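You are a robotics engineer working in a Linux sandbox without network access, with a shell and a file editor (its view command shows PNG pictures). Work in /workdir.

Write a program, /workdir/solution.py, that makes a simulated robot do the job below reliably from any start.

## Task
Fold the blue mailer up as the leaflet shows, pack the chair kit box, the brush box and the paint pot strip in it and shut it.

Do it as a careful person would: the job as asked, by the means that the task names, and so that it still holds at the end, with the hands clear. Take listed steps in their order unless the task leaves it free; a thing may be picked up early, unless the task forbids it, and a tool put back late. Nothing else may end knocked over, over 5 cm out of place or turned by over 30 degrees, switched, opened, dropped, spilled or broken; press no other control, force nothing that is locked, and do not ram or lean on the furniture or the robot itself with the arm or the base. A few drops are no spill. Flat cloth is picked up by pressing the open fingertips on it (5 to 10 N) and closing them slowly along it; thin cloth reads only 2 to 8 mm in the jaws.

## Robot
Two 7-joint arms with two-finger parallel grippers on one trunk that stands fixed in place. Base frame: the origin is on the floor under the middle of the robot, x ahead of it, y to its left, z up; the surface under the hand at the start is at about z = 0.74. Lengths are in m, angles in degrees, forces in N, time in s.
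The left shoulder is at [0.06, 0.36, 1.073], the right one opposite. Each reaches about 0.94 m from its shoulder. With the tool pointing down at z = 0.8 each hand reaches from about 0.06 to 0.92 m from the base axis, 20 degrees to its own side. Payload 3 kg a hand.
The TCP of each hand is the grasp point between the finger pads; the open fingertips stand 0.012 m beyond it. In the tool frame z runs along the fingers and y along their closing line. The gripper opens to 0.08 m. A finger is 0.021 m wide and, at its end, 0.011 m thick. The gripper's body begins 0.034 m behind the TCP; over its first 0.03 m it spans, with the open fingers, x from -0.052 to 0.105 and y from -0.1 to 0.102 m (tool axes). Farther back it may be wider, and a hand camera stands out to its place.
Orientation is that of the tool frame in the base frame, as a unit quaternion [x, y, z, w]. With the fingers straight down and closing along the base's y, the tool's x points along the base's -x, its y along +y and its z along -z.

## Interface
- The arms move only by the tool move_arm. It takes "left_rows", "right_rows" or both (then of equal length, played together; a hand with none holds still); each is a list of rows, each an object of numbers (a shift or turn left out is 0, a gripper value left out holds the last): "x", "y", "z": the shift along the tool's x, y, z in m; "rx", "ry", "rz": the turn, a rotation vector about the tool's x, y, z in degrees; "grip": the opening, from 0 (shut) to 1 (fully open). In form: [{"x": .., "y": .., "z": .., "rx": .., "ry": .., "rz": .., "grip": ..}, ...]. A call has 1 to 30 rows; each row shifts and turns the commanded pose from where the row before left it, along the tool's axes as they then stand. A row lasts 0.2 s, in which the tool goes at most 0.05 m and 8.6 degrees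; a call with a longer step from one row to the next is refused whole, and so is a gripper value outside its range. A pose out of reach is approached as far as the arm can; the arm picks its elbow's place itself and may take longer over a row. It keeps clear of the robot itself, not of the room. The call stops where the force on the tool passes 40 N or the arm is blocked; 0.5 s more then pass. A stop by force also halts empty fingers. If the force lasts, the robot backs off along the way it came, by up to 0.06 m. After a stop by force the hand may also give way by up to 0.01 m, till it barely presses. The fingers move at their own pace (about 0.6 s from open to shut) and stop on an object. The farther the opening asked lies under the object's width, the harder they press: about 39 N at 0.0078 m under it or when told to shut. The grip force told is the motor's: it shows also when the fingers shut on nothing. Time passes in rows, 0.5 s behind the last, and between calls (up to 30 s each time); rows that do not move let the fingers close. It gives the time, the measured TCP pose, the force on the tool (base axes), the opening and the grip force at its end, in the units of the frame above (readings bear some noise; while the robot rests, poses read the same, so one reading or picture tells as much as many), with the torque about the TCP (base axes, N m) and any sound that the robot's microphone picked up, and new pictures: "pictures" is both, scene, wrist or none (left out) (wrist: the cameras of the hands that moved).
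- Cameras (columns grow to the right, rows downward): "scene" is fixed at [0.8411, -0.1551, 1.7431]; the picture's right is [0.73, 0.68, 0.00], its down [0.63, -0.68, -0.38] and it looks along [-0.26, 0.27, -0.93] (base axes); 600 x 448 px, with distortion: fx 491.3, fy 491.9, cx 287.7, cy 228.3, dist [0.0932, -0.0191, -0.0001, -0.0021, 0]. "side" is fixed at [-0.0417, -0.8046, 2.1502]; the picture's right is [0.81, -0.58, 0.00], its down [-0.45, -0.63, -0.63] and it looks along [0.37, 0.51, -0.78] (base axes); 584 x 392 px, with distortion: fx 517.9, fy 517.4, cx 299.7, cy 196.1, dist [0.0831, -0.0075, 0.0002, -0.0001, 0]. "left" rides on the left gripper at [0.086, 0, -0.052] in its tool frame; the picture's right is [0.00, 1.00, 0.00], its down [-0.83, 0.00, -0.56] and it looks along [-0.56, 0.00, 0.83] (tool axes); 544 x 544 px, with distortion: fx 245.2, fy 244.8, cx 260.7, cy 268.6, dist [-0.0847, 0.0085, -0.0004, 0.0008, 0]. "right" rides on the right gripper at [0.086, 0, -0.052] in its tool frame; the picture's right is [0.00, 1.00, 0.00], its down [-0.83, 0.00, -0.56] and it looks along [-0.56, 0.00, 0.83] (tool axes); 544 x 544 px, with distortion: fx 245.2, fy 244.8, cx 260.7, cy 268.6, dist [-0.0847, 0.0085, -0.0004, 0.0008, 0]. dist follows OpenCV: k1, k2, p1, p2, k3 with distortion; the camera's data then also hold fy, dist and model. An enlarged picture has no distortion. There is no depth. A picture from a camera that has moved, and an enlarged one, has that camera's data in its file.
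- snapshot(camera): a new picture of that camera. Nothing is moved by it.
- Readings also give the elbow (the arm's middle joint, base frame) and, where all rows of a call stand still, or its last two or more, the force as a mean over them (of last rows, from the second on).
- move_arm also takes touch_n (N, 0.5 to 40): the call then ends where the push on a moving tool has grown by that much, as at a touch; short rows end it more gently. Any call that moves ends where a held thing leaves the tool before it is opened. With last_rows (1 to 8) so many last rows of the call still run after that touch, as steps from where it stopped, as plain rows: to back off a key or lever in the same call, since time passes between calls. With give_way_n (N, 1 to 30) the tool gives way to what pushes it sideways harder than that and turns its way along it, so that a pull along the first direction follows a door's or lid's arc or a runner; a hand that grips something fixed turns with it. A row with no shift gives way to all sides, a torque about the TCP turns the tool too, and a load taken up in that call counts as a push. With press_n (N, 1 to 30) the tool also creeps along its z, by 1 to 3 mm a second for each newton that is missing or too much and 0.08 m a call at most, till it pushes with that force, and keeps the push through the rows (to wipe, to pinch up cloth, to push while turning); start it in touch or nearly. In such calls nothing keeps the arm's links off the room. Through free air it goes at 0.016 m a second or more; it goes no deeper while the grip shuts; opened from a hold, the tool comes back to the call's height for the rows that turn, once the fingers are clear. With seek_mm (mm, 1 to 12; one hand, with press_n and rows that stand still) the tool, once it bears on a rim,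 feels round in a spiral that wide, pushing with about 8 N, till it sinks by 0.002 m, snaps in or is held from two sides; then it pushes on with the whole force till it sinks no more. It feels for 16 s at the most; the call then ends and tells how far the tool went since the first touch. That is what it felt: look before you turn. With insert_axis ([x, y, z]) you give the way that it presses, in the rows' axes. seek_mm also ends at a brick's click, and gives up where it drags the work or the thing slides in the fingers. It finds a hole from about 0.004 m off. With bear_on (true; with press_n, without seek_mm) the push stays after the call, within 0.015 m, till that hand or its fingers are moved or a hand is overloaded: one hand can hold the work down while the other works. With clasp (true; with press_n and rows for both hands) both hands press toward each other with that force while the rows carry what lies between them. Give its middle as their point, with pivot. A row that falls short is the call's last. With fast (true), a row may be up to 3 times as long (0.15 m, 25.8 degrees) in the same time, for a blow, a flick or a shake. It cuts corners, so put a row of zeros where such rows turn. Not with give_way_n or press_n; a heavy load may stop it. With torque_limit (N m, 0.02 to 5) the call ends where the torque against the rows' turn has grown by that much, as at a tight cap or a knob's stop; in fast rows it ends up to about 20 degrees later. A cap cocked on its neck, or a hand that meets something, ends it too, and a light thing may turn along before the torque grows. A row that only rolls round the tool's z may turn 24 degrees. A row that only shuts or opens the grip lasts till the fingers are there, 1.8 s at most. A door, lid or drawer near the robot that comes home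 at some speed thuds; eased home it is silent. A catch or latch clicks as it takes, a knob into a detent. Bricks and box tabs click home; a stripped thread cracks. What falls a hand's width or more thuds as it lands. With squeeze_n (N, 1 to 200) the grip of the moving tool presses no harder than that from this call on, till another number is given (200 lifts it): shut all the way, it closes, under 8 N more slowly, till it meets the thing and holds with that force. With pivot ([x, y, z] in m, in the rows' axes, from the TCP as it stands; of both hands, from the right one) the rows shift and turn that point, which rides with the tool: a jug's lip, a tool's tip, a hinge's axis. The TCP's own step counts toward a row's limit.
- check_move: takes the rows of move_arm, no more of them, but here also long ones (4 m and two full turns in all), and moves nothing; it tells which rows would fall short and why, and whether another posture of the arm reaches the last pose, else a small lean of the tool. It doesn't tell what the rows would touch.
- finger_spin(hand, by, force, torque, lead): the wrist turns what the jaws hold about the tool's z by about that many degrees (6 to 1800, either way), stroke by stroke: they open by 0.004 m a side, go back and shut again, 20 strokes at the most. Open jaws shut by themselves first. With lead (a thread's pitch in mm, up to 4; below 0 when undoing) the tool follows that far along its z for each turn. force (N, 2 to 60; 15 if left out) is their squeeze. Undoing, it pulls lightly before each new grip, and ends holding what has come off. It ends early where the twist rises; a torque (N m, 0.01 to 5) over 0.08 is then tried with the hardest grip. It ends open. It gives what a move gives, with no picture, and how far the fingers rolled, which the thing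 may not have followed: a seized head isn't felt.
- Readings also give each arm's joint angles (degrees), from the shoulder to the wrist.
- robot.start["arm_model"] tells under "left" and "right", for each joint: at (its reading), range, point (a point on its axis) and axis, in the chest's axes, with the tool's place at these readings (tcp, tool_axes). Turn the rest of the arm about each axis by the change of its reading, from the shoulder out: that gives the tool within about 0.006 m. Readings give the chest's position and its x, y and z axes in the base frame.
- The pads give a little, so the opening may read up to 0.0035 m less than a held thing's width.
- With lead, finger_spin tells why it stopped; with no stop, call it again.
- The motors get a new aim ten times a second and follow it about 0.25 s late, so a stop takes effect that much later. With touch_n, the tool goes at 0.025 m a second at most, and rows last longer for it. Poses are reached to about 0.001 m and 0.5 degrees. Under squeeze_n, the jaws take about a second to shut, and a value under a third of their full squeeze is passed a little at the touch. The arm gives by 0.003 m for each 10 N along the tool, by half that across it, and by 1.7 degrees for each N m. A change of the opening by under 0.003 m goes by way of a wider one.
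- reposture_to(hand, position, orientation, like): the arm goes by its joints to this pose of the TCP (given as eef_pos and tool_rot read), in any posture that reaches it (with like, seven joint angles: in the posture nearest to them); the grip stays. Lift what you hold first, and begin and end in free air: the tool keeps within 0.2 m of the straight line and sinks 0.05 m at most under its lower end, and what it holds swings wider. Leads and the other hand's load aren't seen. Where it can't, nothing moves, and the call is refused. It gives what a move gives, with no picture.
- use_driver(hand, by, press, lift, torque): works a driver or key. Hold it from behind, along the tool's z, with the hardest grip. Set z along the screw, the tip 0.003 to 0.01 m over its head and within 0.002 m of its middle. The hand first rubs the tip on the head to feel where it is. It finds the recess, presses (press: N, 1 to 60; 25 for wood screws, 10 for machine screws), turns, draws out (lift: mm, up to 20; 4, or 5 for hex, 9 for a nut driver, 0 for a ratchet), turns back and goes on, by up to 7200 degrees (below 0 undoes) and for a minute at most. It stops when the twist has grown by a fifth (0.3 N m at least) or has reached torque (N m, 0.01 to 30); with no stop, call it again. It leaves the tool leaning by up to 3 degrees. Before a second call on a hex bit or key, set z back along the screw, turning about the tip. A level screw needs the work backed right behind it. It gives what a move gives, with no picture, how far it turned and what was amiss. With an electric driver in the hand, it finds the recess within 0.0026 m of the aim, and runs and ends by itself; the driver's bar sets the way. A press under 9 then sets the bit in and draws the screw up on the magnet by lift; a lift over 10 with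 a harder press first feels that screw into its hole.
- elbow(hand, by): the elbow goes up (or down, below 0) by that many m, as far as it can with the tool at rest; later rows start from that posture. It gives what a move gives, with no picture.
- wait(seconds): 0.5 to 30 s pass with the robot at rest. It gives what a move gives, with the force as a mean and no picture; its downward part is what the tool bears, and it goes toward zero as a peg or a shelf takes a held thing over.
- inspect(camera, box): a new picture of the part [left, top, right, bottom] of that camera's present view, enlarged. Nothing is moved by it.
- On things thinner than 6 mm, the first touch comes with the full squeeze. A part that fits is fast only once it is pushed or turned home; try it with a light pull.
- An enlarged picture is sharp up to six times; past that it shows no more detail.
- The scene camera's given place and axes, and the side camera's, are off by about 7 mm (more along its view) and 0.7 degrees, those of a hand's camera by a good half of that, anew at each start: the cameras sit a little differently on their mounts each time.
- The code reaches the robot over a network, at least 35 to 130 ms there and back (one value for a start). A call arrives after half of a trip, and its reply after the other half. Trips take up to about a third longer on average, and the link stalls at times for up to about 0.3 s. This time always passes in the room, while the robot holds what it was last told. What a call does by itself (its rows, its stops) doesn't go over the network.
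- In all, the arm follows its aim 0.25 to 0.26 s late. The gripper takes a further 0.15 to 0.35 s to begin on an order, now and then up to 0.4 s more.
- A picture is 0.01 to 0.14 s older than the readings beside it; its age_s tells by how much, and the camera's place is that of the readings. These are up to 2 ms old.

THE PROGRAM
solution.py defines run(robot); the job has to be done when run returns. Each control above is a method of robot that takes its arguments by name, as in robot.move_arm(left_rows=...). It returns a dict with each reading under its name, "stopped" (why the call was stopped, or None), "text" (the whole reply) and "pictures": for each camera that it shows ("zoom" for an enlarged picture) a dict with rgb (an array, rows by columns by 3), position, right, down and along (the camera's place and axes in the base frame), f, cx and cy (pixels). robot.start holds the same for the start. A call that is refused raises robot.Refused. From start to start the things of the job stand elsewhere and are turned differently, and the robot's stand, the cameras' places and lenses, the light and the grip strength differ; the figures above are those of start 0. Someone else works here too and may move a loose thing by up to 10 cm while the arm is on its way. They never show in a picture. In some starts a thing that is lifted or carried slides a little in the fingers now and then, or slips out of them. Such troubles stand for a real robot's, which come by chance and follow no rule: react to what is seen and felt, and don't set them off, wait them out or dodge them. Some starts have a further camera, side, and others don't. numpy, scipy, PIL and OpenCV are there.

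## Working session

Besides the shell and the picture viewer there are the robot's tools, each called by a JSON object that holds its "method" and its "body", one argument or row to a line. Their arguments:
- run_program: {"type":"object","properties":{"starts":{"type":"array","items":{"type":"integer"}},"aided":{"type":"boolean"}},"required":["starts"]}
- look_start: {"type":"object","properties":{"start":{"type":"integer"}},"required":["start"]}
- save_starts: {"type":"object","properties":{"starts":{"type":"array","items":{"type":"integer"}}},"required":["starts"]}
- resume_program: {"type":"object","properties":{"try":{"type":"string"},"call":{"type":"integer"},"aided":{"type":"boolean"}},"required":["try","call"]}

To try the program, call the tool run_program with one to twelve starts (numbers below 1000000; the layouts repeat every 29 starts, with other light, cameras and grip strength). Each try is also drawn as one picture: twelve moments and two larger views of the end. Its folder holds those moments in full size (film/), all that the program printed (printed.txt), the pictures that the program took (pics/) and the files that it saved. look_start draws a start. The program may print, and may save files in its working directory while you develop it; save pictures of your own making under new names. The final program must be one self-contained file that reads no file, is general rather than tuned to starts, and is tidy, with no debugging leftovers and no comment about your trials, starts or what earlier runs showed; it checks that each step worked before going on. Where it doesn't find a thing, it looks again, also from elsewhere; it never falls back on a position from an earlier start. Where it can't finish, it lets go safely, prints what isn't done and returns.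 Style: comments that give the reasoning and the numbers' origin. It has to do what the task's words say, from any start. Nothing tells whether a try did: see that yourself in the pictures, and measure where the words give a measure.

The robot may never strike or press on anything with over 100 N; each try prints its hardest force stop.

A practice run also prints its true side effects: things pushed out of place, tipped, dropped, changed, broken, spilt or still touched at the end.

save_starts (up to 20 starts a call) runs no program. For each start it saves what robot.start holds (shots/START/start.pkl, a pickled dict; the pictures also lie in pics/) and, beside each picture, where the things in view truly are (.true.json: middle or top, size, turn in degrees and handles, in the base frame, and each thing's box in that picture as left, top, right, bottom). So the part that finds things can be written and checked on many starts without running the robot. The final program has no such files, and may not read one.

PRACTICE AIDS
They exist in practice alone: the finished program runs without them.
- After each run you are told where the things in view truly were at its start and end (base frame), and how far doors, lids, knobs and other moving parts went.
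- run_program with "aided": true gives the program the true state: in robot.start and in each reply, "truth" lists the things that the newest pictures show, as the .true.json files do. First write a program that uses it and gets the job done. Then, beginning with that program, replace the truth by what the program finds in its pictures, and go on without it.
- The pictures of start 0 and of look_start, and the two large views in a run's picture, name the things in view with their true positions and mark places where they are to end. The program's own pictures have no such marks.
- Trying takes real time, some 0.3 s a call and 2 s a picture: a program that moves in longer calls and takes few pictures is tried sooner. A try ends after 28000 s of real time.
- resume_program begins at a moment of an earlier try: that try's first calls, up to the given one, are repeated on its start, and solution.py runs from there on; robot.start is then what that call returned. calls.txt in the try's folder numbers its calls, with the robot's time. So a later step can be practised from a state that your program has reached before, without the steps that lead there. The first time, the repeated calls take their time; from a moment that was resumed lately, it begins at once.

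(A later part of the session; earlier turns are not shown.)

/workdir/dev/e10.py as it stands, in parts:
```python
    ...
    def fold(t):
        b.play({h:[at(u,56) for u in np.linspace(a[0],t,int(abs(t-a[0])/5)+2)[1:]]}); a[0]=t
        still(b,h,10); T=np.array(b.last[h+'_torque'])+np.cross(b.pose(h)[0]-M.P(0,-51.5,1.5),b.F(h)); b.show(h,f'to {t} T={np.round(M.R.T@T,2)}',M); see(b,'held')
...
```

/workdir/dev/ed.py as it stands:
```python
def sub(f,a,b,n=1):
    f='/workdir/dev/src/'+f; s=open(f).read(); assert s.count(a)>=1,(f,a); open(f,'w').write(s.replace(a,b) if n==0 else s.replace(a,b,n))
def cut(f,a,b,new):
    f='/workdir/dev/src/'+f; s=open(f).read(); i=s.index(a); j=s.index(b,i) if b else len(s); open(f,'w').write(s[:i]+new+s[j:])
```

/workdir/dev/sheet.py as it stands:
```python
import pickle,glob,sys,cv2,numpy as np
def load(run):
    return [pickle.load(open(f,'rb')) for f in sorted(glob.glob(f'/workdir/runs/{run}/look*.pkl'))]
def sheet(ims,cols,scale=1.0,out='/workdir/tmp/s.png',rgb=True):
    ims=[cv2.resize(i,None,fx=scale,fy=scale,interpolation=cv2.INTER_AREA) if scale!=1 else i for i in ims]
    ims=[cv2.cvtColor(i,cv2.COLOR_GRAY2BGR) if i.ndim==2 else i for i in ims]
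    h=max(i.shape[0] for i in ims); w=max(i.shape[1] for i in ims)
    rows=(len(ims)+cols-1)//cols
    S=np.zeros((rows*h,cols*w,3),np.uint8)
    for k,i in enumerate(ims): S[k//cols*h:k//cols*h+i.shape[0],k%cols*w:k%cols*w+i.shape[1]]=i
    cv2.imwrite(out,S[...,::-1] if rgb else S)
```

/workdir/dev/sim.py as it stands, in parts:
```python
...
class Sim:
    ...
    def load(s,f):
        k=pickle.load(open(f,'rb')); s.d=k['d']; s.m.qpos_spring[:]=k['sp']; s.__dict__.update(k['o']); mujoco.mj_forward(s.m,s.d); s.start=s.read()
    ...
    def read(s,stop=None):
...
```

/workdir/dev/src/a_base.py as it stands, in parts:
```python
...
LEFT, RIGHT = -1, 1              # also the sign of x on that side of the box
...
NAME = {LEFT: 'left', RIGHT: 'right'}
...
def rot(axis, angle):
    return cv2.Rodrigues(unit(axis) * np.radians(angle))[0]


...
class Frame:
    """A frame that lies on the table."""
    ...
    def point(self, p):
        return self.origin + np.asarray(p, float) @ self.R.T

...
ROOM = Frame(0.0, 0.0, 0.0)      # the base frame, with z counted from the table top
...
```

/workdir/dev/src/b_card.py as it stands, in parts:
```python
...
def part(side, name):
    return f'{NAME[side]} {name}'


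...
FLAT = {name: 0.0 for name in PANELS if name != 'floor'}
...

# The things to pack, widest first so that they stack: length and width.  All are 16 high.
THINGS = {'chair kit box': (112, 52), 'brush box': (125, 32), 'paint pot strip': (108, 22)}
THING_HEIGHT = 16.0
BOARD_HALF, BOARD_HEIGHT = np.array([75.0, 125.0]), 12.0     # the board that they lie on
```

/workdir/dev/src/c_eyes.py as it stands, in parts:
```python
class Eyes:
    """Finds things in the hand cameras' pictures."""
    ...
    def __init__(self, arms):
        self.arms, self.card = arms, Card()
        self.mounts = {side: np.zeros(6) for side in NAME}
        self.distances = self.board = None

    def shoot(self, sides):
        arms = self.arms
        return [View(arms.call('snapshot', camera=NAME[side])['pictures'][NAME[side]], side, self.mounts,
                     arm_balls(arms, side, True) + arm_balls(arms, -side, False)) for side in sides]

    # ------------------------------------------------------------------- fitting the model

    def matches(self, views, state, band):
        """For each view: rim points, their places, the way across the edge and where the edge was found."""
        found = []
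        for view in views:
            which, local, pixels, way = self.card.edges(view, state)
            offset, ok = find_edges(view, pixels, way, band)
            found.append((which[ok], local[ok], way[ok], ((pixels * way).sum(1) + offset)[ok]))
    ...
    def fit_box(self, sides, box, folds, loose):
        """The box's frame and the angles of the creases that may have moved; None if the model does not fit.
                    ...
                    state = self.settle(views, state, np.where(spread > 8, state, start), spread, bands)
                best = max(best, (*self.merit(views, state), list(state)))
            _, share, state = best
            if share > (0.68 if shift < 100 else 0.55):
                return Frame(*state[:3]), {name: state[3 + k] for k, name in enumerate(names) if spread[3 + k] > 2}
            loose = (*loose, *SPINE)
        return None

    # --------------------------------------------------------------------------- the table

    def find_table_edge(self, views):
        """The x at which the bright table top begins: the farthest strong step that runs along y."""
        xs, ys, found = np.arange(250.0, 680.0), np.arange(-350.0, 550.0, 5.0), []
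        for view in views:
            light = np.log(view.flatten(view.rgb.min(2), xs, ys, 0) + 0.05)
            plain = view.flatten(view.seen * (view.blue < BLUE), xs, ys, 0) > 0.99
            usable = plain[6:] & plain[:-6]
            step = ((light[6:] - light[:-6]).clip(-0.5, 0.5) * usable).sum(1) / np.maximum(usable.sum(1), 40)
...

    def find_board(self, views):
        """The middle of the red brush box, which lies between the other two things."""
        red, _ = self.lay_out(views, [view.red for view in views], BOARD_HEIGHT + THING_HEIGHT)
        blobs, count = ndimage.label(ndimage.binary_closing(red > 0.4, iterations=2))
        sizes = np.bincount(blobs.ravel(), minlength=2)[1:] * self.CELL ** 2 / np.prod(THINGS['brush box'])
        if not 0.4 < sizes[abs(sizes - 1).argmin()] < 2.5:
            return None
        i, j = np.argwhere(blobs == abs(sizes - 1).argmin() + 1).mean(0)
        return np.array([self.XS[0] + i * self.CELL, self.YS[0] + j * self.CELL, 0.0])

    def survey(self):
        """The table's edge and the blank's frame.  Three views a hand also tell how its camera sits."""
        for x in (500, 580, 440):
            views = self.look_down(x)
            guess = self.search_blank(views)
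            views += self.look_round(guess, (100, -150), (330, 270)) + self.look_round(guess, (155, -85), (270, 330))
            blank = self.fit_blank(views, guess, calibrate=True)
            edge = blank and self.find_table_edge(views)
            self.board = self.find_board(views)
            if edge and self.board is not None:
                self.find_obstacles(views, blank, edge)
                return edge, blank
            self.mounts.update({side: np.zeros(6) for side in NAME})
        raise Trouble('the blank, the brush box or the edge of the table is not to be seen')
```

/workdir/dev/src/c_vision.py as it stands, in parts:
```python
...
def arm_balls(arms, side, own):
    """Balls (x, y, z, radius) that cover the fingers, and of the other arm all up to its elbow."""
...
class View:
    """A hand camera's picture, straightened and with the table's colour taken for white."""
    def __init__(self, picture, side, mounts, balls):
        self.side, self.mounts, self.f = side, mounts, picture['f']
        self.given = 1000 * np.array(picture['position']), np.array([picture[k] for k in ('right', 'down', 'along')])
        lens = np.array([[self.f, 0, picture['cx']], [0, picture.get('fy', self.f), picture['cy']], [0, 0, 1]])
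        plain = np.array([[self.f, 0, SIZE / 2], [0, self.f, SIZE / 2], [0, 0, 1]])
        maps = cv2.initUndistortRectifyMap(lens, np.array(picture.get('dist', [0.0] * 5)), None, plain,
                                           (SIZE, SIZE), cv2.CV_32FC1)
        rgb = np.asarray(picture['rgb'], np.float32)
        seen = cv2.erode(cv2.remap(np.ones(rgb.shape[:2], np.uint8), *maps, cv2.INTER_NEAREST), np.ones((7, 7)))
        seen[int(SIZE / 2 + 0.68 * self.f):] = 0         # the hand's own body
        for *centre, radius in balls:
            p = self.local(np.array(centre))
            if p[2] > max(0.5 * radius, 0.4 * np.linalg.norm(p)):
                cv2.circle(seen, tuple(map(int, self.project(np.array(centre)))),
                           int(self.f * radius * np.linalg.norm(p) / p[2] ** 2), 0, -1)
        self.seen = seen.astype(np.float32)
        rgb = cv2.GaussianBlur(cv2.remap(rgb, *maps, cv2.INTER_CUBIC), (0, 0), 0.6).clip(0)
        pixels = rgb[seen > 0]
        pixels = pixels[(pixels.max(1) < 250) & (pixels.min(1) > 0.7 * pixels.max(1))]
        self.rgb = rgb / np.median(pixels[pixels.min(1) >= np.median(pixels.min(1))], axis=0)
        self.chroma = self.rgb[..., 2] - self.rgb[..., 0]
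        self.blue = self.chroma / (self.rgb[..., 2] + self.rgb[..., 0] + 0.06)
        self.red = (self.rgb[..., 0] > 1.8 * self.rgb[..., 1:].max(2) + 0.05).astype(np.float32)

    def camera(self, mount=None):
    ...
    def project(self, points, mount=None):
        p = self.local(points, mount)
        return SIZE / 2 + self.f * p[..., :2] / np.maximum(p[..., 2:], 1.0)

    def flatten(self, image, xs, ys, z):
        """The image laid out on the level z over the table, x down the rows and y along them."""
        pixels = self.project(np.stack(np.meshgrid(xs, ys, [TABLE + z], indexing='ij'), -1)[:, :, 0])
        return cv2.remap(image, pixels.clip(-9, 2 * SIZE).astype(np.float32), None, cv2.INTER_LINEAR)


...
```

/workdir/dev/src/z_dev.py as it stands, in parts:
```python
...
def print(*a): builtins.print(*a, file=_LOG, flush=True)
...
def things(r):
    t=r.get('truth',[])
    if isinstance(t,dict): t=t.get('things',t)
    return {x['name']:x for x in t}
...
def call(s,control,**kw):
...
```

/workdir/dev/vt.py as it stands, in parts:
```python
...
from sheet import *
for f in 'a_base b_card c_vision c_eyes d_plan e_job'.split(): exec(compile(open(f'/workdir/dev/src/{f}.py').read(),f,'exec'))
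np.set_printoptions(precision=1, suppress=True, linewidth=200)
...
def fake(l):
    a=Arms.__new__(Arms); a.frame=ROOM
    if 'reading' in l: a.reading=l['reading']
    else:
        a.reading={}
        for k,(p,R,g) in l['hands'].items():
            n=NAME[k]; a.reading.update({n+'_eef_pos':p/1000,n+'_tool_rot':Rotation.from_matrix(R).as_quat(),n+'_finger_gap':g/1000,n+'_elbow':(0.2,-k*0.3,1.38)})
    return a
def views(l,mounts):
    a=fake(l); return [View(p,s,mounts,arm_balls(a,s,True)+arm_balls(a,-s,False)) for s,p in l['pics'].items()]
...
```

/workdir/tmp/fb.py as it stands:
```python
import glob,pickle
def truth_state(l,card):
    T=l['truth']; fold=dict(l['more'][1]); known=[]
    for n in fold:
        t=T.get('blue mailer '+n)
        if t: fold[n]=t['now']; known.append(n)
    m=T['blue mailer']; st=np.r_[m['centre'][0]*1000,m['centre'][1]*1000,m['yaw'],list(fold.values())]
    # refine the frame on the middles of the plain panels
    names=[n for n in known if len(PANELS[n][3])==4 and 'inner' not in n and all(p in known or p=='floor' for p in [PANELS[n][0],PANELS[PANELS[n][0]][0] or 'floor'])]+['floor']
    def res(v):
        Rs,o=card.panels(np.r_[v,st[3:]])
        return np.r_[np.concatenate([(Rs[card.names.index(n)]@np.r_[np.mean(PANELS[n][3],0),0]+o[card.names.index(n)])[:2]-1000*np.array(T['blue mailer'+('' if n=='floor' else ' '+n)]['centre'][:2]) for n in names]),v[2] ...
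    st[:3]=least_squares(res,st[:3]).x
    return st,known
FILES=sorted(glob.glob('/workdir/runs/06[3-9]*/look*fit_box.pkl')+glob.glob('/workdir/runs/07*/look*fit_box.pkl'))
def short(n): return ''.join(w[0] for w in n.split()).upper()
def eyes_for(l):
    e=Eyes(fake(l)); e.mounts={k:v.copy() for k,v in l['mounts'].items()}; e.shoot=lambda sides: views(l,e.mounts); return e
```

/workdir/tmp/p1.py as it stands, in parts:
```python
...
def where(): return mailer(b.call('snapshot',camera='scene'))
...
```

View /workdir/tmp/s.png

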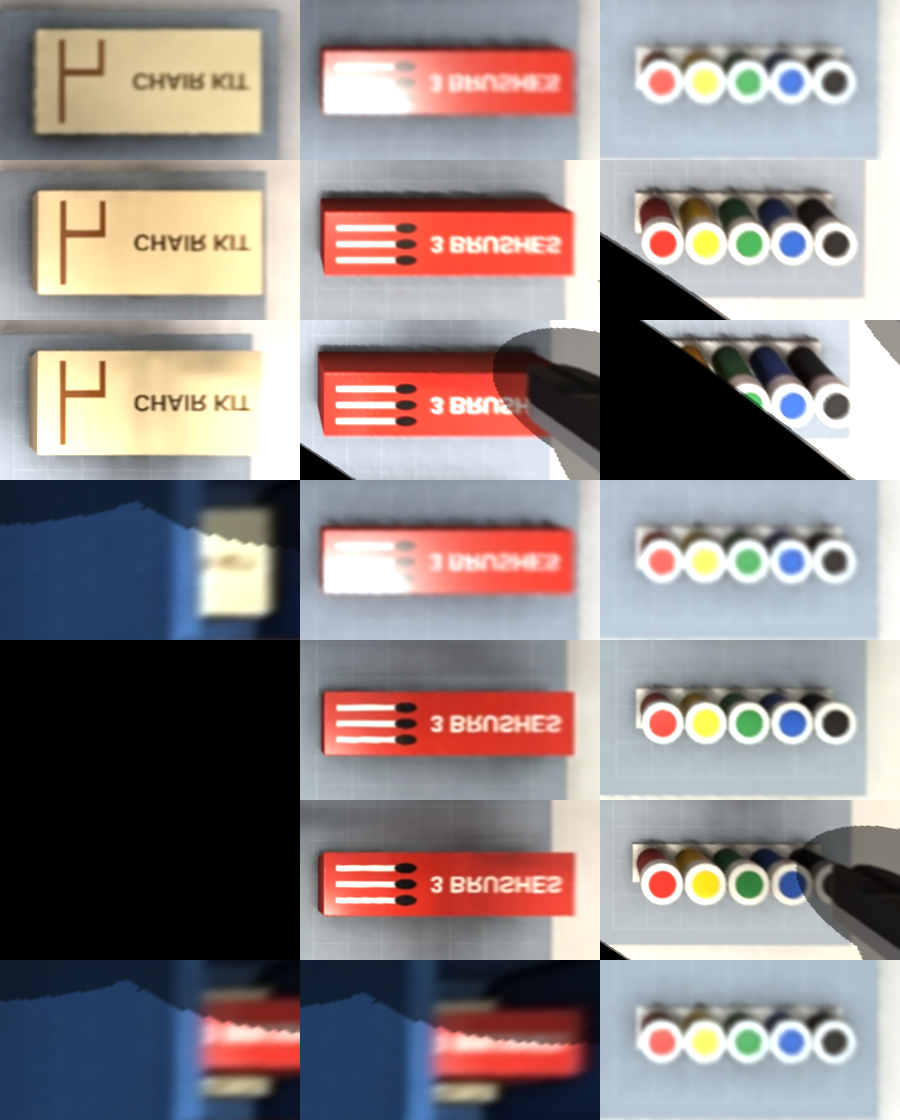

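```bash
cd /workdir; python3 - <<'E'
exec(open('/workdir/dev/ed.py').read())
print(open('/workdir/dev/ed.py').read())
sub('b_card','''# The things to pack, widest first so that they stack: length and width.  All are 16 high.
THINGS = {'chair kit box': (112, 52), 'brush box': (125, 32), 'paint pot strip': (108, 22)}
THING_HEIGHT = 16.0
BOARD_HALF, BOARD_HEIGHT = np.array([75.0, 125.0]), 12.0     # the board that they lie on
''','''# The things to pack, with length and width.  Side by side they are wider than the box, so they
# are stacked, the widest first.
THINGS = {'chair kit box': (112, 52), 'brush box': (125, 32), 'paint pot strip': (108, 22)}
THING_HEIGHT, BOARD_HEIGHT = 16.0, 12.0      # of each thing, and of the board that they lie on
# Their coloured patches: colour, place along the thing, length, width, and how far down it reaches.
PATCHES = {'chair kit box': [('tan', 0, 112, 52, THING_HEIGHT)], 'brush box': [('red', 0, 125, 32, THING_HEIGHT)],
           'paint pot strip': [(colour, 21.6 * (k - 2), 12, 12, 0)
                               for k, colour in enumerate(('red', 'yellow', 'green', 'blue', 'black'))]}
# Least and greatest (hue, saturation, brightness against the table's).
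COLOURS = {'red': ((-25, 0.22, 0.1), (16, 1, 9)), 'tan': ((22, 0.14, 0.1), (62, 0.8, 9)),
           'yellow': ((38, 0.25, 0.5), (75, 1, 9)), 'green': ((90, 0.15, 0.3), (170, 1, 9)),
           'blue': ((200, 0.35, 0.5), (245, 1, 9)), 'black': ((-60, 0, 0), (300, 0.4, 0.5))}
''')
sub('c_vision','''        self.rgb = rgb / np.median(pixels[pixels.min(1) >= np.median(pixels.min(1))], axis=0)
''','''        self.white = np.median(pixels[pixels.min(1) >= np.median(pixels.min(1))], axis=0)
        self.rgb = rgb / self.white
''')
sub('c_vision','''        self.red = (self.rgb[..., 0] > 1.8 * self.rgb[..., 1:].max(2) + 0.05).astype(np.float32)
''','''
    def coloured(self, colour, white):
        """Where the picture has this colour, given the camera's colour of the table: close views show no table."""
        cast = self.white / white
        hsv = cv2.cvtColor((self.rgb * cast / cast.mean()).astype(np.float32), cv2.COLOR_RGB2HSV)
        hsv[..., 0] = (hsv[..., 0] + 60) % 360 - 60
        return ((hsv >= COLOURS[colour][0]) & (hsv <= COLOURS[colour][1])).all(2).astype(np.float32)
''')
sub('c_eyes','self.distances = self.board = None','self.white, self.distances, self.board = {}, None, None')
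sub('c_eyes','''        return [View(arms.call('snapshot', camera=NAME[side])['pictures'][NAME[side]], side, self.mounts,
                     arm_balls(arms, side, True) + arm_balls(arms, -side, False)) for side in sides]
''','''        views = [View(arms.call('snapshot', camera=NAME[side])['pictures'][NAME[side]], side, self.mounts,
                      arm_balls(arms, side, True) + arm_balls(arms, -side, False)) for side in sides]
        for view in views:       # a camera's first picture shows mostly table
            self.white.setdefault(view.side, view.white)
        return views
''')
sub('c_eyes','''    # --------------------------------------------------------------------------- the table
''','''    # --------------------------------------------------------------------------- the things

    def match_thing(self, views, name, near, within, tops, yaws, cell):
        """The best (score, x, y, yaw, top) for the thing's patches, each with a rim of another colour."""
        half, rim = int(75 / cell), 4.0
        xs, ys = (middle + cell * np.arange(-half - within // cell, half + within // cell + 1) for middle in near)
        grid = cell * np.stack(np.meshgrid(*[np.arange(-half, half + 1)] * 2, indexing='ij'), -1)
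        patches, best = PATCHES[name], (-np.inf,)
        masks = [[view.coloured(patch[0], self.white[view.side]) for view in views] for patch in patches]
        for top in tops:
            seen = [view.flatten(view.seen, xs, ys, top) for view in views]
            # What is coloured on both the level of a box's top and that of its foot is its footprint.
            maps = [sum(s * (2 * np.minimum(view.flatten(mask, xs, ys, top), view.flatten(mask, xs, ys, top - depth)) - 1)
                        for view, mask, s in zip(views, of_patch, seen)) / np.maximum(sum(seen), 1)
                    for (*_, depth), of_patch in zip(patches, masks)]
            for yaw in yaws:
                score, local = 0.0, grid @ rot(Z, yaw)[:2, :2]
                for (_, place, length, width, _), shown in zip(patches, maps):
                    out = (abs(local - (place, 0)) - (length / 2, width / 2)).max(2)
                    inner = np.clip(0.5 - out / cell, 0, 1)
                    outer = np.clip(0.5 - (out - rim) / cell, 0, 1) - inner
                    inner *= np.where(out > -rim, 1, 0.3)        # the print is in the middle
                    shape = (inner / inner.sum() - outer / outer.sum()) / 2 / len(patches)
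                    score = score + cv2.matchTemplate(shown, shape.astype(np.float32), cv2.TM_CCORR)
                i, j = np.unravel_index(score.argmax(), score.shape)
                best = max(best, (score[i, j], xs[i + half], ys[j + half], yaw, top))
        return best

    def find_thing(self, views, name, near, within, tops, least=0.35):
        """The thing's frame and the height of its top, which is one of the tops; None if it is not there."""
        yaws = range(0, 360 if len(PATCHES[name]) > 1 else 180, 6)
        fits = [self.match_thing(views, name, near, within, [top], yaws, 3.0) for top in tops]
        score, x, y, yaw, top = max(self.match_thing(views, name, (x, y), 6, [top], yaw + np.arange(-5, 6), 1.0)
                                    for _, x, y, yaw, top in fits)
        self.score = score
        return (Frame(x, y, yaw), top) if score > least else None

    # --------------------------------------------------------------------------- the table
''')
cut('c_eyes','    def find_board(self, views):','    def survey(self):','')
sub('c_eyes','''            self.board = self.find_board(views)
            if edge and self.board is not None:
''','''            brush_box = self.find_thing(views, 'brush box', (620, -100), 400, [BOARD_HEIGHT + THING_HEIGHT], 0.25)
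            if edge and brush_box:
                self.board = ROOM.local(brush_box[0].origin)     # it lies between the other two things
''')
E
cat > tmp/ftt.py <<'E'
import pickle,glob
def rep(e,vs,T,tag,near=None,within=200):
    o=tag
    for n in THINGS:
        t=T.get(n)
        if not t: continue
        fr=Frame(t['centre'][0]*1000,t['centre'][1]*1000,t['yaw']); z=t['centre'][2]*1000-740+8
        r=e.find_thing(vs,n,(fr.x+31,fr.y-22),within,[28,16],-9)
        d=fr.local(r[0].origin); o+=f" | {n[:5]} s{e.score:.2f} {d[0]:5.1f} {d[1]:5.1f} {(r[0].yaw-fr.yaw+90)%180-90:3.0f} z{r[1]-z:3.0f}"
    print(o,flush=True)
l0=pickle.load(open(glob.glob('/workdir/runs/065_start54/look001*')[0],'rb'))
t0=time.time()
for f in sorted(glob.glob('/workdir/runs/072_start54/look*things.pkl')):
    l=pickle.load(open(f,'rb')); e=Eyes(fake(l)); e.white={v.side:v.white for v in views(l0,l['mounts'])}
    rep(e,views(l,l['mounts']),l['truth'],f[-20:-11])
print(time.time()-t0)
for s in range(29):
    st=pickle.load(open(f'/workdir/shots/{s}/start.pkl','rb')); t=json.load(open(glob.glob(f'/workdir/shots/{s}/pics/*scene.true.json')[0])); t=t.get('things',t) if isinstance(t,dict) else t
    l=dict(pics={RIGHT:st['pictures']['right']},reading=st); e=Eyes(fake(l)); vs=views(l,e.mounts); e.white={RIGHT:vs[0].white}
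    rep(e,vs,{x['name']:x for x in t},f'{s:2d}')
E
python3 dev/vt.py < tmp/ftt.py
```

```text
def sub(f,a,b,n=1):
    f='/workdir/dev/src/'+f; s=open(f).read(); assert s.count(a)>=1,(f,a); open(f,'w').write(s.replace(a,b) if n==0 else s.replace(a,b,n))
def cut(f,a,b,new):
    f='/workdir/dev/src/'+f; s=open(f).read(); i=s.index(a); j=s.index(b,i) if b else len(s); open(f,'w').write(s[:i]+new+s[j:])
Traceback (most recent call last):
  File "<stdin>", line 3, in <module>
  File "<string>", line 3, in sub
FileNotFoundError: [Errno 2] No such file or directory: '/workdir/dev/src/b_card'
Traceback (most recent call last):
  File "/workdir/dev/vt.py", line 30, in <module>
    exec(sys.stdin.read())
    ~~~~^^^^^^^^^^^^^^^^^^
  File "<string>", line 14, in <module>
AttributeError: 'View' object has no attribute 'white'
```

```bash
cd /workdir; sed -i "s#f='/workdir/dev/src/'+f;#f='/workdir/dev/src/'+f.replace('.py','')+'.py';#" dev/ed.py; grep -rl "match_thing" /tmp/bash_jobs.* 2>/dev/null | head; ls $(ls -td /tmp/bash_jobs.*/* | head -2)
```

```text
pid
stderr
stdout
waiter
```

```bash
cd /workdir; cat > tmp/ed1.py <<'E'
exec(open('/workdir/dev/ed.py').read())
cut('b_card','# The things to pack, widest',None,'''# The things to pack, with length and width.  Side by side they are wider than the box, so they
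# are stacked, the widest first.
THINGS = {'chair kit box': (112, 52), 'brush box': (125, 32), 'paint pot strip': (108, 22)}
THING_HEIGHT, BOARD_HEIGHT = 16.0, 12.0      # of each thing, and of the board that they lie on
# Their coloured patches: colour, place along the thing, length, width, and how far down it reaches.
PATCHES = {'chair kit box': [('tan', 0, 112, 52, THING_HEIGHT)], 'brush box': [('red', 0, 125, 32, THING_HEIGHT)],
           'paint pot strip': [(colour, 21.6 * (k - 2), 12, 12, 0)
                               for k, colour in enumerate(('red', 'yellow', 'green', 'blue', 'black'))]}
# Least and greatest (hue, saturation, brightness against the table's).
COLOURS = {'red': ((-25, 0.22, 0.1), (16, 1, 9)), 'tan': ((22, 0.14, 0.1), (62, 0.8, 9)),
           'yellow': ((38, 0.25, 0.5), (75, 1, 9)), 'green': ((90, 0.15, 0.3), (170, 1, 9)),
           'blue': ((200, 0.35, 0.5), (245, 1, 9)), 'black': ((-60, 0, 0), (300, 0.4, 0.5))}
''')
sub('c_vision','''        self.rgb = rgb / np.median(pixels[pixels.min(1) >= np.median(pixels.min(1))], axis=0)
''','''        self.white = np.median(pixels[pixels.min(1) >= np.median(pixels.min(1))], axis=0)
        self.rgb = rgb / self.white
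''')
sub('c_vision','''        self.red = (self.rgb[..., 0] > 1.8 * self.rgb[..., 1:].max(2) + 0.05).astype(np.float32)
''','''
    def coloured(self, colour, white):
        """Where the picture has this colour, given the camera's colour of the table: close views show no table."""
        cast = self.white / white
        hsv = cv2.cvtColor((self.rgb * cast / cast.mean()).astype(np.float32), cv2.COLOR_RGB2HSV)
        hsv[..., 0] = (hsv[..., 0] + 60) % 360 - 60
        return ((hsv >= COLOURS[colour][0]) & (hsv <= COLOURS[colour][1])).all(2).astype(np.float32)
''')
sub('c_eyes','self.distances = self.board = None','self.white, self.distances, self.board = {}, None, None')
cut('c_eyes',"        return [View(arms.call('snapshot'","    # ------------------------------------------------------------------- fitting",'''        views = [View(arms.call('snapshot', camera=NAME[side])['pictures'][NAME[side]], side, self.mounts,
                      arm_balls(arms, side, True) + arm_balls(arms, -side, False)) for side in sides]
        for view in views:       # a camera's first picture shows mostly table
            self.white.setdefault(view.side, view.white)
        return views

''')
sub('c_eyes','''    # --------------------------------------------------------------------------- the table
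''','''    # --------------------------------------------------------------------------- the things

    def match_thing(self, views, name, near, within, top, yaws, cell):
        """The best (score, x, y, yaw, top) for the thing's patches, each with a rim of another colour."""
        half, rim = int(75 / cell), 4.0
        xs, ys = (middle + cell * np.arange(-half - within // cell, half + within // cell + 1) for middle in near)
        grid = cell * np.stack(np.meshgrid(*[np.arange(-half, half + 1)] * 2, indexing='ij'), -1)
        seen, maps, best = [view.flatten(view.seen, xs, ys, top) for view in views], [], (-np.inf,)
        for colour, *_, depth in PATCHES[name]:
            # What is coloured both on the level of a box's top and on that of its foot is its footprint.
            masks = [view.coloured(colour, self.white[view.side]) for view in views]
            masks = [np.minimum(view.flatten(mask, xs, ys, top), view.flatten(mask, xs, ys, top - depth))
                     for view, mask in zip(views, masks)]
            maps.append(sum(s * (2 * mask - 1) for s, mask in zip(seen, masks)) / np.maximum(sum(seen), 1))
        for yaw in yaws:
            score, local = 0.0, grid @ rot(Z, yaw)[:2, :2]
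            for (_, place, length, width, _), shown in zip(PATCHES[name], maps):
                out = (abs(local - (place, 0)) - (length / 2, width / 2)).max(2)
                inner = np.clip(0.5 - out / cell, 0, 1)
                outer = np.clip(0.5 - (out - rim) / cell, 0, 1) - inner
                inner *= np.where(out > -rim, 1, 0.3)        # the print is in the middle
                shape = (inner / inner.sum() - outer / outer.sum()) / 2 / len(maps)
                score = score + cv2.matchTemplate(shown, shape.astype(np.float32), cv2.TM_CCORR)
            i, j = np.unravel_index(score.argmax(), score.shape)
            best = max(best, (score[i, j], xs[i + half], ys[j + half], yaw, top))
        return best

    def find_thing(self, views, name, near, within, tops, least=0.35):
        """The thing's frame and the height of its top, which is one of the tops; None if it is not there."""
        yaws = range(0, 360 if len(PATCHES[name]) > 1 else 180, 6)
        fits = [self.match_thing(views, name, near, within, top, yaws, 3.0) for top in tops]
        score, x, y, yaw, top = max(self.match_thing(views, name, (x, y), 6, top, yaw + np.arange(-5, 6), 1.0)
                                    for _, x, y, yaw, top in fits)
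        self.score = score
        return (Frame(x, y, yaw), top) if score > least else None

    # --------------------------------------------------------------------------- the table
''')
cut('c_eyes','    def find_board(self, views):','    def survey(self):','')
sub('c_eyes','''            self.board = self.find_board(views)
            if edge and self.board is not None:
''','''            brush_box = self.find_thing(views, 'brush box', (620, -100), 400, [BOARD_HEIGHT + THING_HEIGHT], 0.25)
            if edge and brush_box:
                self.board = ROOM.local(brush_box[0].origin)     # it lies between the other two things
''')
E
python3 tmp/ed1.py && python3 dev/vt.py < tmp/ftt.py
```

```text
k182_find | chair s0.84  -1.1   0.9   0 z  0 | brush s0.57  -0.1   1.0   1 z  0 | paint s0.74  -1.1   0.9   0 z  0
183_refit | chair s0.91  -0.1   1.0   0 z  0 | brush s0.79  -0.2   2.0   0 z  0 | paint s0.80  -0.2   2.0   0 z  0
184_refit | chair s0.90  -0.1   1.0   0 z  0 | brush s0.54  -1.2   1.9   0 z  0 | paint s0.34  -0.2   2.0   1 z  0
k185_find | chair s0.16 -199.0 -23.0   1 z  9 | brush s0.53   9.9   1.0   1 z  0 | paint s0.74  -1.1   0.9   0 z  0
186_refit | chair s0.17 -220.0 -16.0 -60 z  9 | brush s0.75  -0.2   2.0   0 z  0 | paint s0.80  -0.2   2.0   0 z  0
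187_refit | chair s0.17 -221.0 -62.0 -58 z -3 | brush s0.77  -0.2   2.0   0 z  0 | paint s0.61  -0.2   2.0   0 z  0
k188_find | chair s0.16 -200.0 -25.0   1 z  9 | brush s0.21  54.0 -19.0  27 z-19 | paint s0.74  -1.1   0.9   0 z  0
189_refit | chair s0.17 -153.0  -7.0 -60 z  9 | brush s0.19 -159.0 -22.0 -60 z -7 | paint s0.80  -0.1   1.0   0 z  0
190_refit | chair s0.17 -216.0  26.0 -60 z  9 | brush s0.19 -215.0  20.0 -60 z-19 | paint s0.80  -0.2   2.0   0 z  0
13.55844497680664
 0 | chair s0.89   0.7   0.7   0 z  0 | brush s0.85   2.2   2.0   0 z  0 | paint s0.75   1.5   1.4   0 z  0
 1 | chair s0.17  56.1 -111.6  10 z  0 | brush s0.59  -0.2   1.0   0 z  0 | paint s0.77  -0.2   1.0   0 z  0
 2 | chair s0.89  -1.1  -2.0   0 z  0 | brush s0.76  -1.6  -1.1   0 z  0 | paint s0.78   0.0   0.0   0 z  0
 3 | chair s0.38  -2.1  -1.9   1 z-12 | brush s0.75  -0.5   7.1   0 z  0 | paint s0.57   0.6   9.0   1 z  0
 4 | chair s0.27  -4.3  -9.7   2 z-12 | brush s0.79  -1.9  -3.1   0 z  0 | paint s0.74  -1.8  -0.8  -1 z  0
 5 | chair s0.84  -5.0   0.4   0 z-12 | brush s0.72   1.4   4.9   0 z  0 | paint s0.70  -6.5   5.6   0 z-12
 6 | chair s0.88   1.6   6.1   0 z  0 | brush s0.73   2.5   7.2   0 z  0 | paint s0.48   1.4   9.1   0 z  0
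 7 | chair s0.86  -3.1   0.6   0 z  0 | brush s0.81  -3.6  -0.2   0 z  0 | paint s0.74  -3.2  -1.6   0 z  0
 8 | chair s0.71  -3.2  -8.9   0 z-12 | brush s0.35  44.2   0.3   0 z  0 | paint s0.46  -0.6   0.8  -2 z  0
 9 | chair s0.16  33.5 -32.4 -89 z-12 | brush s0.71  -2.4  -2.7   0 z  0 | paint s0.70  -0.4  -2.2   0 z  0
10 | chair s0.17 148.6 -55.4  23 z  0 | brush s0.41   1.1  -2.8   1 z  0 | paint s0.67  -4.1  -0.6   0 z-12
11 | chair s0.71  -6.9   1.1   0 z-12 | brush s0.73  -1.7   2.3   0 z  0 | paint s0.69  -0.5   3.1   0 z  0
12 | chair s0.87   8.2  -2.4   0 z-12 | brush s0.75  -1.1   0.9   0 z  0 | paint s0.67  -0.1   2.0   0 z  0
13 | chair s0.86  -6.9  -3.2   0 z-12 | brush s0.69   1.1  -2.0   0 z  0 | paint s0.72   2.0  -0.9   0 z  0
14 | chair s0.82   4.5  -4.9   0 z  0 | brush s0.72   3.4  -1.1   0 z  0 | paint s0.68   3.2  -0.1   0 z  0
15 | chair s0.41   0.0   0.0   0 z-12 | brush s0.84   5.5  -5.9   1 z  0 | paint s0.65  -1.3   4.3   1 z-12
16 | chair s0.84  -3.8   4.4   0 z  0 | brush s0.74  -1.3   5.7   0 z  0 | paint s0.48  -2.6   8.2   0 z  0
17 | chair s0.08  10.2  -2.4   0 z-12 | brush s0.36   0.5   0.9   0 z  0 | paint s0.30   1.4   0.4  -1 z-12
18 | chair s0.85  -2.9   4.1   0 z  0 | brush s0.74  -1.8   5.1   1 z  0 | paint s0.70  -1.8   6.1   0 z  0
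19 | chair s0.86  -3.7  -2.5  -1 z  0 | brush s0.78  -3.0  -0.4  -1 z  0 | paint s0.76  -2.0  -0.3  -1 z  0
20 | chair s0.84   5.8   5.2   0 z-12 | brush s0.81   8.0   0.3   0 z  0 | paint s0.65   8.0  -0.7   1 z  0
21 | chair s0.59  -1.4   2.9   0 z-12 | brush s0.42   1.3   6.2   0 z  0 | paint s0.79   1.5   4.2   0 z  0
22 | chair s0.30   5.4  -0.3   1 z-12 | brush s0.80   5.7  -1.2   1 z  0 | paint s0.70   5.1  -2.5   0 z  0
23 | chair s0.38   5.4  -3.3   0 z-12 | brush s0.83   5.0  -9.4   0 z  0 | paint s0.63   3.7  -1.9   0 z-12
24 | chair s0.90  -4.4   2.3   0 z  0 | brush s0.74  -4.4   2.3   0 z  0 | paint s0.77  -4.4   2.3   0 z  0
25 | chair s0.86  -3.9  -1.4   0 z  0 | brush s0.59  -4.1   0.6   0 z  0 | paint s0.69  -5.2   1.5   0 z  0
26 | chair s0.24   0.8  -6.4   2 z-12 | brush s0.77  -4.2  -1.5   1 z  0 | paint s0.77  -3.5  -0.8   0 z  0
27 | chair s0.36  -2.1   8.0  -1 z-12 | brush s0.81  -1.4   0.4  -1 z  0 | paint s0.56   0.1  -2.2   0 z  0
28 | chair s0.78  -8.0  -1.2   0 z-12 | brush s0.85  -1.7  -2.6   0 z  0 | paint s0.65  -8.1   3.8   0 z-12
```

```bash
cd /workdir; python3 dev/vt.py <<'E'
import pickle,glob
for s in (0,1,3,4,9,10,15,17,21,22,23,26,27):
    st=pickle.load(open(f'/workdir/shots/{s}/start.pkl','rb')); t=json.load(open(glob.glob(f'/workdir/shots/{s}/pics/*scene.true.json')[0])); t=t.get('things',t) if isinstance(t,dict) else t
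    l=dict(pics={RIGHT:st['pictures']['right']},reading=st); e=Eyes(fake(l)); v=views(l,e.mounts)[0]; T={x['name']:x for x in t}
    t=T['chair kit box']; fr=Frame(t['centre'][0]*1000,t['centre'][1]*1000,t['yaw'])
    hsv=cv2.cvtColor(v.rgb.astype(np.float32),cv2.COLOR_RGB2HSV); o=f'{s:2d} white {v.white.round()}'
    for p in ((-30,0,28),(0,17,28),(40,-17,28),(0,45*np.sign(fr.local(np.r_[T['brush box']['centre']]*1000)[1]),12)):
        i,j=v.project(fr.point(p)).astype(int)[::-1]; o+=f' | {(v.rgb[i,j]*v.white).round().astype(int)} h{hsv[i,j,0]:.0f} s{hsv[i,j,1]:.2f} v{hsv[i,j,2]:.2f}'
    print(o)
E
```

```text
 0 white [178. 175. 182.] | [206 183 149] h39 s0.29 v1.16 | [214 197 163] h45 s0.26 v1.20 | [189 171 139] h42 s0.28 v1.07 | [102 110 127] h213 s0.18 v0.70
 1 white [196. 183. 174.] | [254 245 227] h130 s0.03 v1.34 | [252 245 237] h200 s0.06 v1.36 | [249 235 204] h66 s0.09 v1.28 | [125 126 130] h215 s0.14 v0.75
 3 white [180. 190. 200.] | [254 253 226] h44 s0.20 v1.41 | [255 255 244] h38 s0.14 v1.42 | [252 255 245] h39 s0.12 v1.40 | [142 160 180] h211 s0.12 v0.90
 4 white [218. 202. 191.] | [255 237 184] h61 s0.18 v1.17 | [255 240 186] h65 s0.18 v1.19 | [255 240 187] h65 s0.17 v1.19 | [143 142 146] h215 s0.15 v0.77
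 9 white [191. 181. 172.] | [254 254 252] h206 s0.09 v1.47 | [255 252 216] h86 s0.10 v1.40 | [255 246 201] h69 s0.14 v1.36 | [145 147 150] h211 s0.13 v0.87
10 white [207. 199. 196.] | [254 245 207] h62 s0.15 v1.23 | [255 253 222] h78 s0.11 v1.27 | [255 255 243] h126 s0.04 v1.28 | [131 135 147] h215 s0.16 v0.75
15 white [187. 178. 166.] | [255 247 195] h67 s0.15 v1.39 | [243 236 193] h68 s0.12 v1.33 | [255 239 183] h55 s0.19 v1.37 | [152 155 155] h212 s0.13 v0.94
17 white [201. 180. 176.] | [253 239 187] h75 s0.20 v1.32 | [255 254 203] h92 s0.18 v1.41 | [255 252 197] h88 s0.20 v1.40 | [158 154 161] h209 s0.14 v0.91
21 white [196. 194. 194.] | [206 177 142] h34 s0.30 v1.05 | [246 237 206] h51 s0.15 v1.25 | [246 237 205] h51 s0.15 v1.25 | [128 136 150] h216 s0.16 v0.78
22 white [199. 196. 195.] | [255 254 255] h197 s0.02 v1.30 | [255 252 223] h64 s0.11 v1.29 | [253 244 209] h53 s0.16 v1.27 | [138 146 158] h213 s0.14 v0.81
23 white [195. 186. 181.] | [255 248 202] h67 s0.16 v1.33 | [236 228 197] h65 s0.11 v1.22 | [255 239 191] h54 s0.20 v1.31 | [147 151 161] h212 s0.15 v0.88
26 white [198. 188. 191.] | [255 247 203] h65 s0.19 v1.31 | [255 253 211] h74 s0.18 v1.35 | [255 253 212] h74 s0.18 v1.35 | [158 162 176] h211 s0.14 v0.92
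27 white [140. 130. 130.] | [214 185 147] h44 s0.26 v1.53 | [227 214 173] h64 s0.19 v1.64 | [228 213 173] h63 s0.19 v1.64 | [127 125 127] h188 s0.07 v0.97
```

```bash
cd /workdir; python3 - <<'E'
exec(open('/workdir/dev/ed.py').read())
sub('b_card',"'tan': ((22, 0.14, 0.1), (62, 0.8, 9))","'tan': ((22, 0.1, 0.1), (95, 0.8, 9))")
sub('c_vision','''        return ((hsv >= COLOURS[colour][0]) & (hsv <= COLOURS[colour][1])).all(2).astype(np.float32)
''','''        glare = (self.rgb * self.white).max(2) > 245         # may hide any colour
        return np.maximum(((hsv >= COLOURS[colour][0]) & (hsv <= COLOURS[colour][1])).all(2), 0.5 * glare).astype(np.float32)
''')
E
python3 dev/vt.py < tmp/ftt.py
```

```text
k182_find | chair s0.78  -1.1   0.9   0 z  0 | brush s0.69  -0.1   1.0   1 z  0 | paint s0.61  -1.1   0.9   0 z  0
183_refit | chair s0.87  -0.1   1.0   0 z  0 | brush s0.85  -0.2   2.0   0 z  0 | paint s0.64  -0.2   2.0   0 z  0
184_refit | chair s0.91  -0.1   1.0   0 z  0 | brush s0.59  -1.2   1.9   0 z  0 | paint s0.27  16.0  19.8   8 z-12
k185_find | chair s0.16 107.0 -28.0  -4 z  9 | brush s0.68  -0.1   1.0   1 z  0 | paint s0.65  -1.1   0.9   0 z  0
186_refit | chair s0.12 -94.0 -219.0 -57 z  9 | brush s0.78  -0.2   2.0   0 z  0 | paint s0.63  -0.2   2.0   0 z  0
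187_refit | chair s0.17 -221.0 -62.0 -58 z -3 | brush s0.79  -0.2   2.0   0 z  0 | paint s0.55  -1.2   1.9   0 z  0
k188_find | chair s0.15  71.0 -26.0   1 z  9 | brush s0.21  54.0 -19.0  27 z-19 | paint s0.67  -1.1   0.9   0 z  0
189_refit | chair s0.17 -72.0 -142.0 -58 z  9 | brush s0.19 -58.0 -170.0 -58 z-19 | paint s0.67  -0.1   1.0   0 z  0
190_refit | chair s0.17 -216.0  26.0 -60 z  9 | brush s0.19 -222.0  11.0 -60 z -7 | paint s0.76  -0.2   2.0   0 z  0
17.43626594543457
 0 | chair s0.88   1.5   1.4  -1 z  0 | brush s0.85   2.2   2.0   0 z  0 | paint s0.75   1.5   1.4   0 z  0
 1 | chair s0.47   1.0   0.2   1 z  0 | brush s0.67  -0.2   1.0   0 z  0 | paint s0.75  -0.2   1.0   0 z  0
 2 | chair s0.87  -1.1  -2.0   0 z  0 | brush s0.78  -0.8  -0.6   0 z  0 | paint s0.76   0.0   0.0   0 z  0
 3 | chair s0.83  -1.5   7.1   0 z  0 | brush s0.76  -0.5   7.1   0 z  0 | paint s0.42   0.5   7.0  -3 z  0
 4 | chair s0.85  -0.5  -3.6   0 z  0 | brush s0.80  -1.9  -3.1   0 z  0 | paint s0.70  -1.8  -0.8  -1 z  0
 5 | chair s0.87   2.4   4.8   0 z  0 | brush s0.72   1.4   4.9   0 z  0 | paint s0.68  -6.5   5.6   0 z-12
 6 | chair s0.80   1.6   6.1   0 z  0 | brush s0.74   2.5   7.2   0 z  0 | paint s0.48   1.4   9.1   0 z  0
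 7 | chair s0.85  -3.6  -0.2   0 z  0 | brush s0.82  -3.6  -0.2   0 z  0 | paint s0.73  -3.2  -1.6   0 z  0
 8 | chair s0.85  -1.0  -2.0  -1 z  0 | brush s0.56  -1.4   0.2   0 z  0 | paint s0.36  -0.8  -0.6  -4 z  0
 9 | chair s0.52   3.5  -5.3   0 z  0 | brush s0.71  -2.4  -2.7   0 z  0 | paint s0.66   0.5  -1.9   0 z  0
10 | chair s0.66  -5.4  -5.4   0 z-12 | brush s0.59   1.1  -2.8   0 z  0 | paint s0.66  -3.7  -1.5   0 z-12
11 | chair s0.84   0.3   2.0   0 z  0 | brush s0.73  -1.7   2.3   0 z  0 | paint s0.69  -0.5   3.1   0 z  0
12 | chair s0.85  -3.1   1.8   0 z  0 | brush s0.75  -1.1   0.9   0 z  0 | paint s0.65  -0.1   2.0   0 z  0
13 | chair s0.85   2.1  -1.9   0 z  0 | brush s0.70   1.1  -2.0   0 z  0 | paint s0.72   2.0  -0.9   0 z  0
14 | chair s0.71   4.3  -4.0   0 z  0 | brush s0.73   3.4  -1.1   0 z  0 | paint s0.63   4.1   0.1   0 z  0
15 | chair s0.86  -0.7   0.7   1 z-12 | brush s0.84   5.5  -5.9   1 z  0 | paint s0.65  -1.3   4.3   1 z-12
16 | chair s0.80  -3.8   4.4   0 z  0 | brush s0.74  -1.3   5.7   0 z  0 | paint s0.48  -2.6   8.2   0 z  0
17 | chair s0.82   0.0   0.0   0 z  0 | brush s0.58   0.5   0.9   0 z  0 | paint s0.30   0.4  -1.4  -3 z-12
18 | chair s0.79  -1.9   4.1   1 z  0 | brush s0.74  -1.8   5.1   1 z  0 | paint s0.70  -1.8   6.1   0 z  0
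19 | chair s0.80  -3.7  -2.5   0 z  0 | brush s0.78  -3.0  -0.4  -1 z  0 | paint s0.76  -2.0  -0.3  -1 z  0
20 | chair s0.88   8.0   0.3   0 z  0 | brush s0.82   8.0   0.3   0 z  0 | paint s0.65   8.0  -0.7   1 z  0
21 | chair s0.84  -0.2   2.0   0 z-12 | brush s0.58   0.1   7.1   1 z  0 | paint s0.78   1.5   4.2   0 z  0
22 | chair s0.62   5.7  -1.2   1 z  0 | brush s0.80   5.7  -1.2   1 z  0 | paint s0.70   5.1  -2.5   0 z  0
23 | chair s0.84   4.6  -2.1   0 z-12 | brush s0.83   5.0  -9.4   0 z  0 | paint s0.62   3.7  -1.9   0 z-12
24 | chair s0.91  -4.4   2.3   0 z  0 | brush s0.74  -4.4   2.3   0 z  0 | paint s0.77  -4.4   2.3   0 z  0
25 | chair s0.81  -3.9  -1.4   0 z  0 | brush s0.60  -4.1   0.6   0 z  0 | paint s0.62  -5.2   1.5   0 z  0
26 | chair s0.88  -4.2  -1.5   1 z  0 | brush s0.80  -4.2  -1.5   1 z  0 | paint s0.64  -3.5  -0.8   1 z  0
27 | chair s0.87  -1.4   0.4   0 z  0 | brush s0.81  -1.4   0.4  -1 z  0 | paint s0.56   0.1  -2.2   0 z  0
28 | chair s0.87  -1.1  -3.4   0 z  0 | brush s0.85  -1.7  -2.6   0 z  0 | paint s0.64  -8.1   3.8   0 z-12
```

```bash
cd /workdir; python3 - <<'E'
exec(open('/workdir/dev/ed.py').read())
sub('c_vision','''    def coloured(self, colour, white):
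        """Where the picture has this colour, given the camera's colour of the table: close views show no table."""''','''    def coloured(self, colour, white, glare):
        """1 where the picture has this colour, and glare where it is too bright to tell.

        A close view shows no table, so the camera's colour of the table is given.
        """''')
sub('c_vision','''        glare = (self.rgb * self.white).max(2) > 245         # may hide any colour
        return np.maximum(((hsv >= COLOURS[colour][0]) & (hsv <= COLOURS[colour][1])).all(2), 0.5 * glare).astype(np.float32)
''','''        within = ((hsv >= COLOURS[colour][0]) & (hsv <= COLOURS[colour][1])).all(2)
        return np.maximum(within, glare * ((self.rgb * self.white).max(2) > 245)).astype(np.float32)
''')
sub('c_eyes',"view.coloured(colour, self.white[view.side])","view.coloured(colour, self.white[view.side], 0.5 * (depth > 0))")
E
cat tmp/fbt.py; python3 dev/vt.py <<'E'
exec(open('/workdir/tmp/fb.py').read())
for f in FILES:
    if not('074' in f or '073' in f or '/072' in f or '/068' in f): continue
    l=pickle.load(open(f,'rb')); e=eyes_for(l); st,known=truth_state(l,e.card); fold=dict(zip(FLAT,st[3:]))
    exp=dict(l['more'][1])
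    if fold['lid']>20:
        loose=('lid','tuck flap'); folds=[{**exp,'back wall':90,'lid':72,'tuck flap':103},{**exp,'back wall':90,'lid':32,'tuck flap':50}]
    else:
        s=LEFT if fold['left outer wall']>20 else RIGHT; loose=[part(s,n) for n in('outer wall','wall top','inner wall')]; folds=[exp,{**exp,**dict(zip(loose,(45,38,10)))}]
    t=time.time(); r=e.fit_box(list(l['pics']),Frame(*l['more'][0]),folds,loose)
    print(f[14:35],len(l['pics']),f'{time.time()-t:.1f}s',r and (np.array([r[0].x,r[0].y,r[0].yaw])-st[:3]),r and ' '.join(f'{short(n)}={a:.0f}({fold[n]:.0f})' for n,a in r[1].items()))
E
```

```text
exec(open('/workdir/tmp/fb.py').read())
E=[]
for f in FILES:
    l=pickle.load(open(f,'rb')); e=eyes_for(l); st,known=truth_state(l,e.card); box,fold,loose=l['more']
    t=time.time(); r=e.fit_box(0,Frame(*box),[fold],loose)
    if not r: print(f[14:],'NONE',{short(n):round(st[3+k]) for k,n in enumerate(FLAT) if n in known and abs(st[3+k]-fold[n])>8},l['truth']['blue mailer']['tilt']); continue
    B,fo=r; s2=np.r_[B.x,B.y,B.yaw,[fo.get(n,fold[n]) for n in FLAT]]; d=s2-st
    print(f[14:-12],len(l['pics']),'prior',np.array(box)-st[:3],'err',d[:3],' '.join(f'{short(n)}{d[3+k]:+.0f}' for k,n in enumerate(FLAT) if n in known and n in fo and abs(d[3+k])>1.5),'%.2f'%e.merit(e.shoot(0),s2)[1],'%.1fs'%(time.time()-t))
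    E.append(d[:3])
print(np.mean(E,0),np.std(E,0))
068_start54/look001_f 2 2.4s [-1.1  0.7 -0.2] FW=87(82) BW=90(88) L=-47(-48) TF=47(45) ROW=89(90) RWT=95(82) RIW=90(98)
072_start54/look177_f 2 2.4s [-0.2  0.2  0.2] FW=87(83) BW=82(84) L=-50(-53) TF=48(45) LOW=90(90) LWT=96(86) LIW=91(94)
072_start54/look178_f 1 1.2s [-0.8 -1.7 -0.3] FW=90(90) BW=80(83) L=-62(-63) TF=49(45) LOW=87(90) LWT=86(86) LIW=94(94)
072_start54/look179_f 2 2.3s [-1.   0.4  0. ] FW=83(83) BW=82(83) L=-61(-63) TF=48(45) LOW=89(90) LWT=52(86) LIW=89(94)
072_start54/look180_f 1 1.2s [-0.6  2.7  0.3] FW=90(90) BW=80(83) L=-64(-63) TF=48(45) LOW=90(90) LWT=86(86) LIW=94(94)
072_start54/look181_f 2 43.4s [-0.6 -1.1  0.4] FW=96(83) BW=82(83) L=-62(-62) TF=49(45) LOW=87(90) LWT=62(86) LIW=18(94)
072_start54/look191_f 2 2.5s [-0.6 -0.4  0.1] FW=83(83) BW=82(83) L=-66(-66) TF=48(44) LOW=88(90) LWT=55(86) LIW=88(94)
072_start54/look192_f 2 2.1s [-1.2  0.5 -0.3] FW=85(85) BW=89(88) L=33(32) TF=51(50)
072_start54/look193_f 2 20.0s [0.2 0.5 0.1] FW=88(85) BW=90(88) L=36(34) TF=55(56)
074_start54/look305_f 2 19.9s [-0.1 -1.4 -0.2] FW=89(90) BW=92(90) L=70(72) TF=107(103)
074_start54/look306_f 2 38.3s [-0.4 -1.4 -0.1] FW=90(90) BW=91(90) L=70(72) TF=108(103)
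074_start54/look307_f 2 19.8s [-0.9 -1.6  0.1] FW=88(90) BW=91(90) L=82(93) TF=96(86)
```

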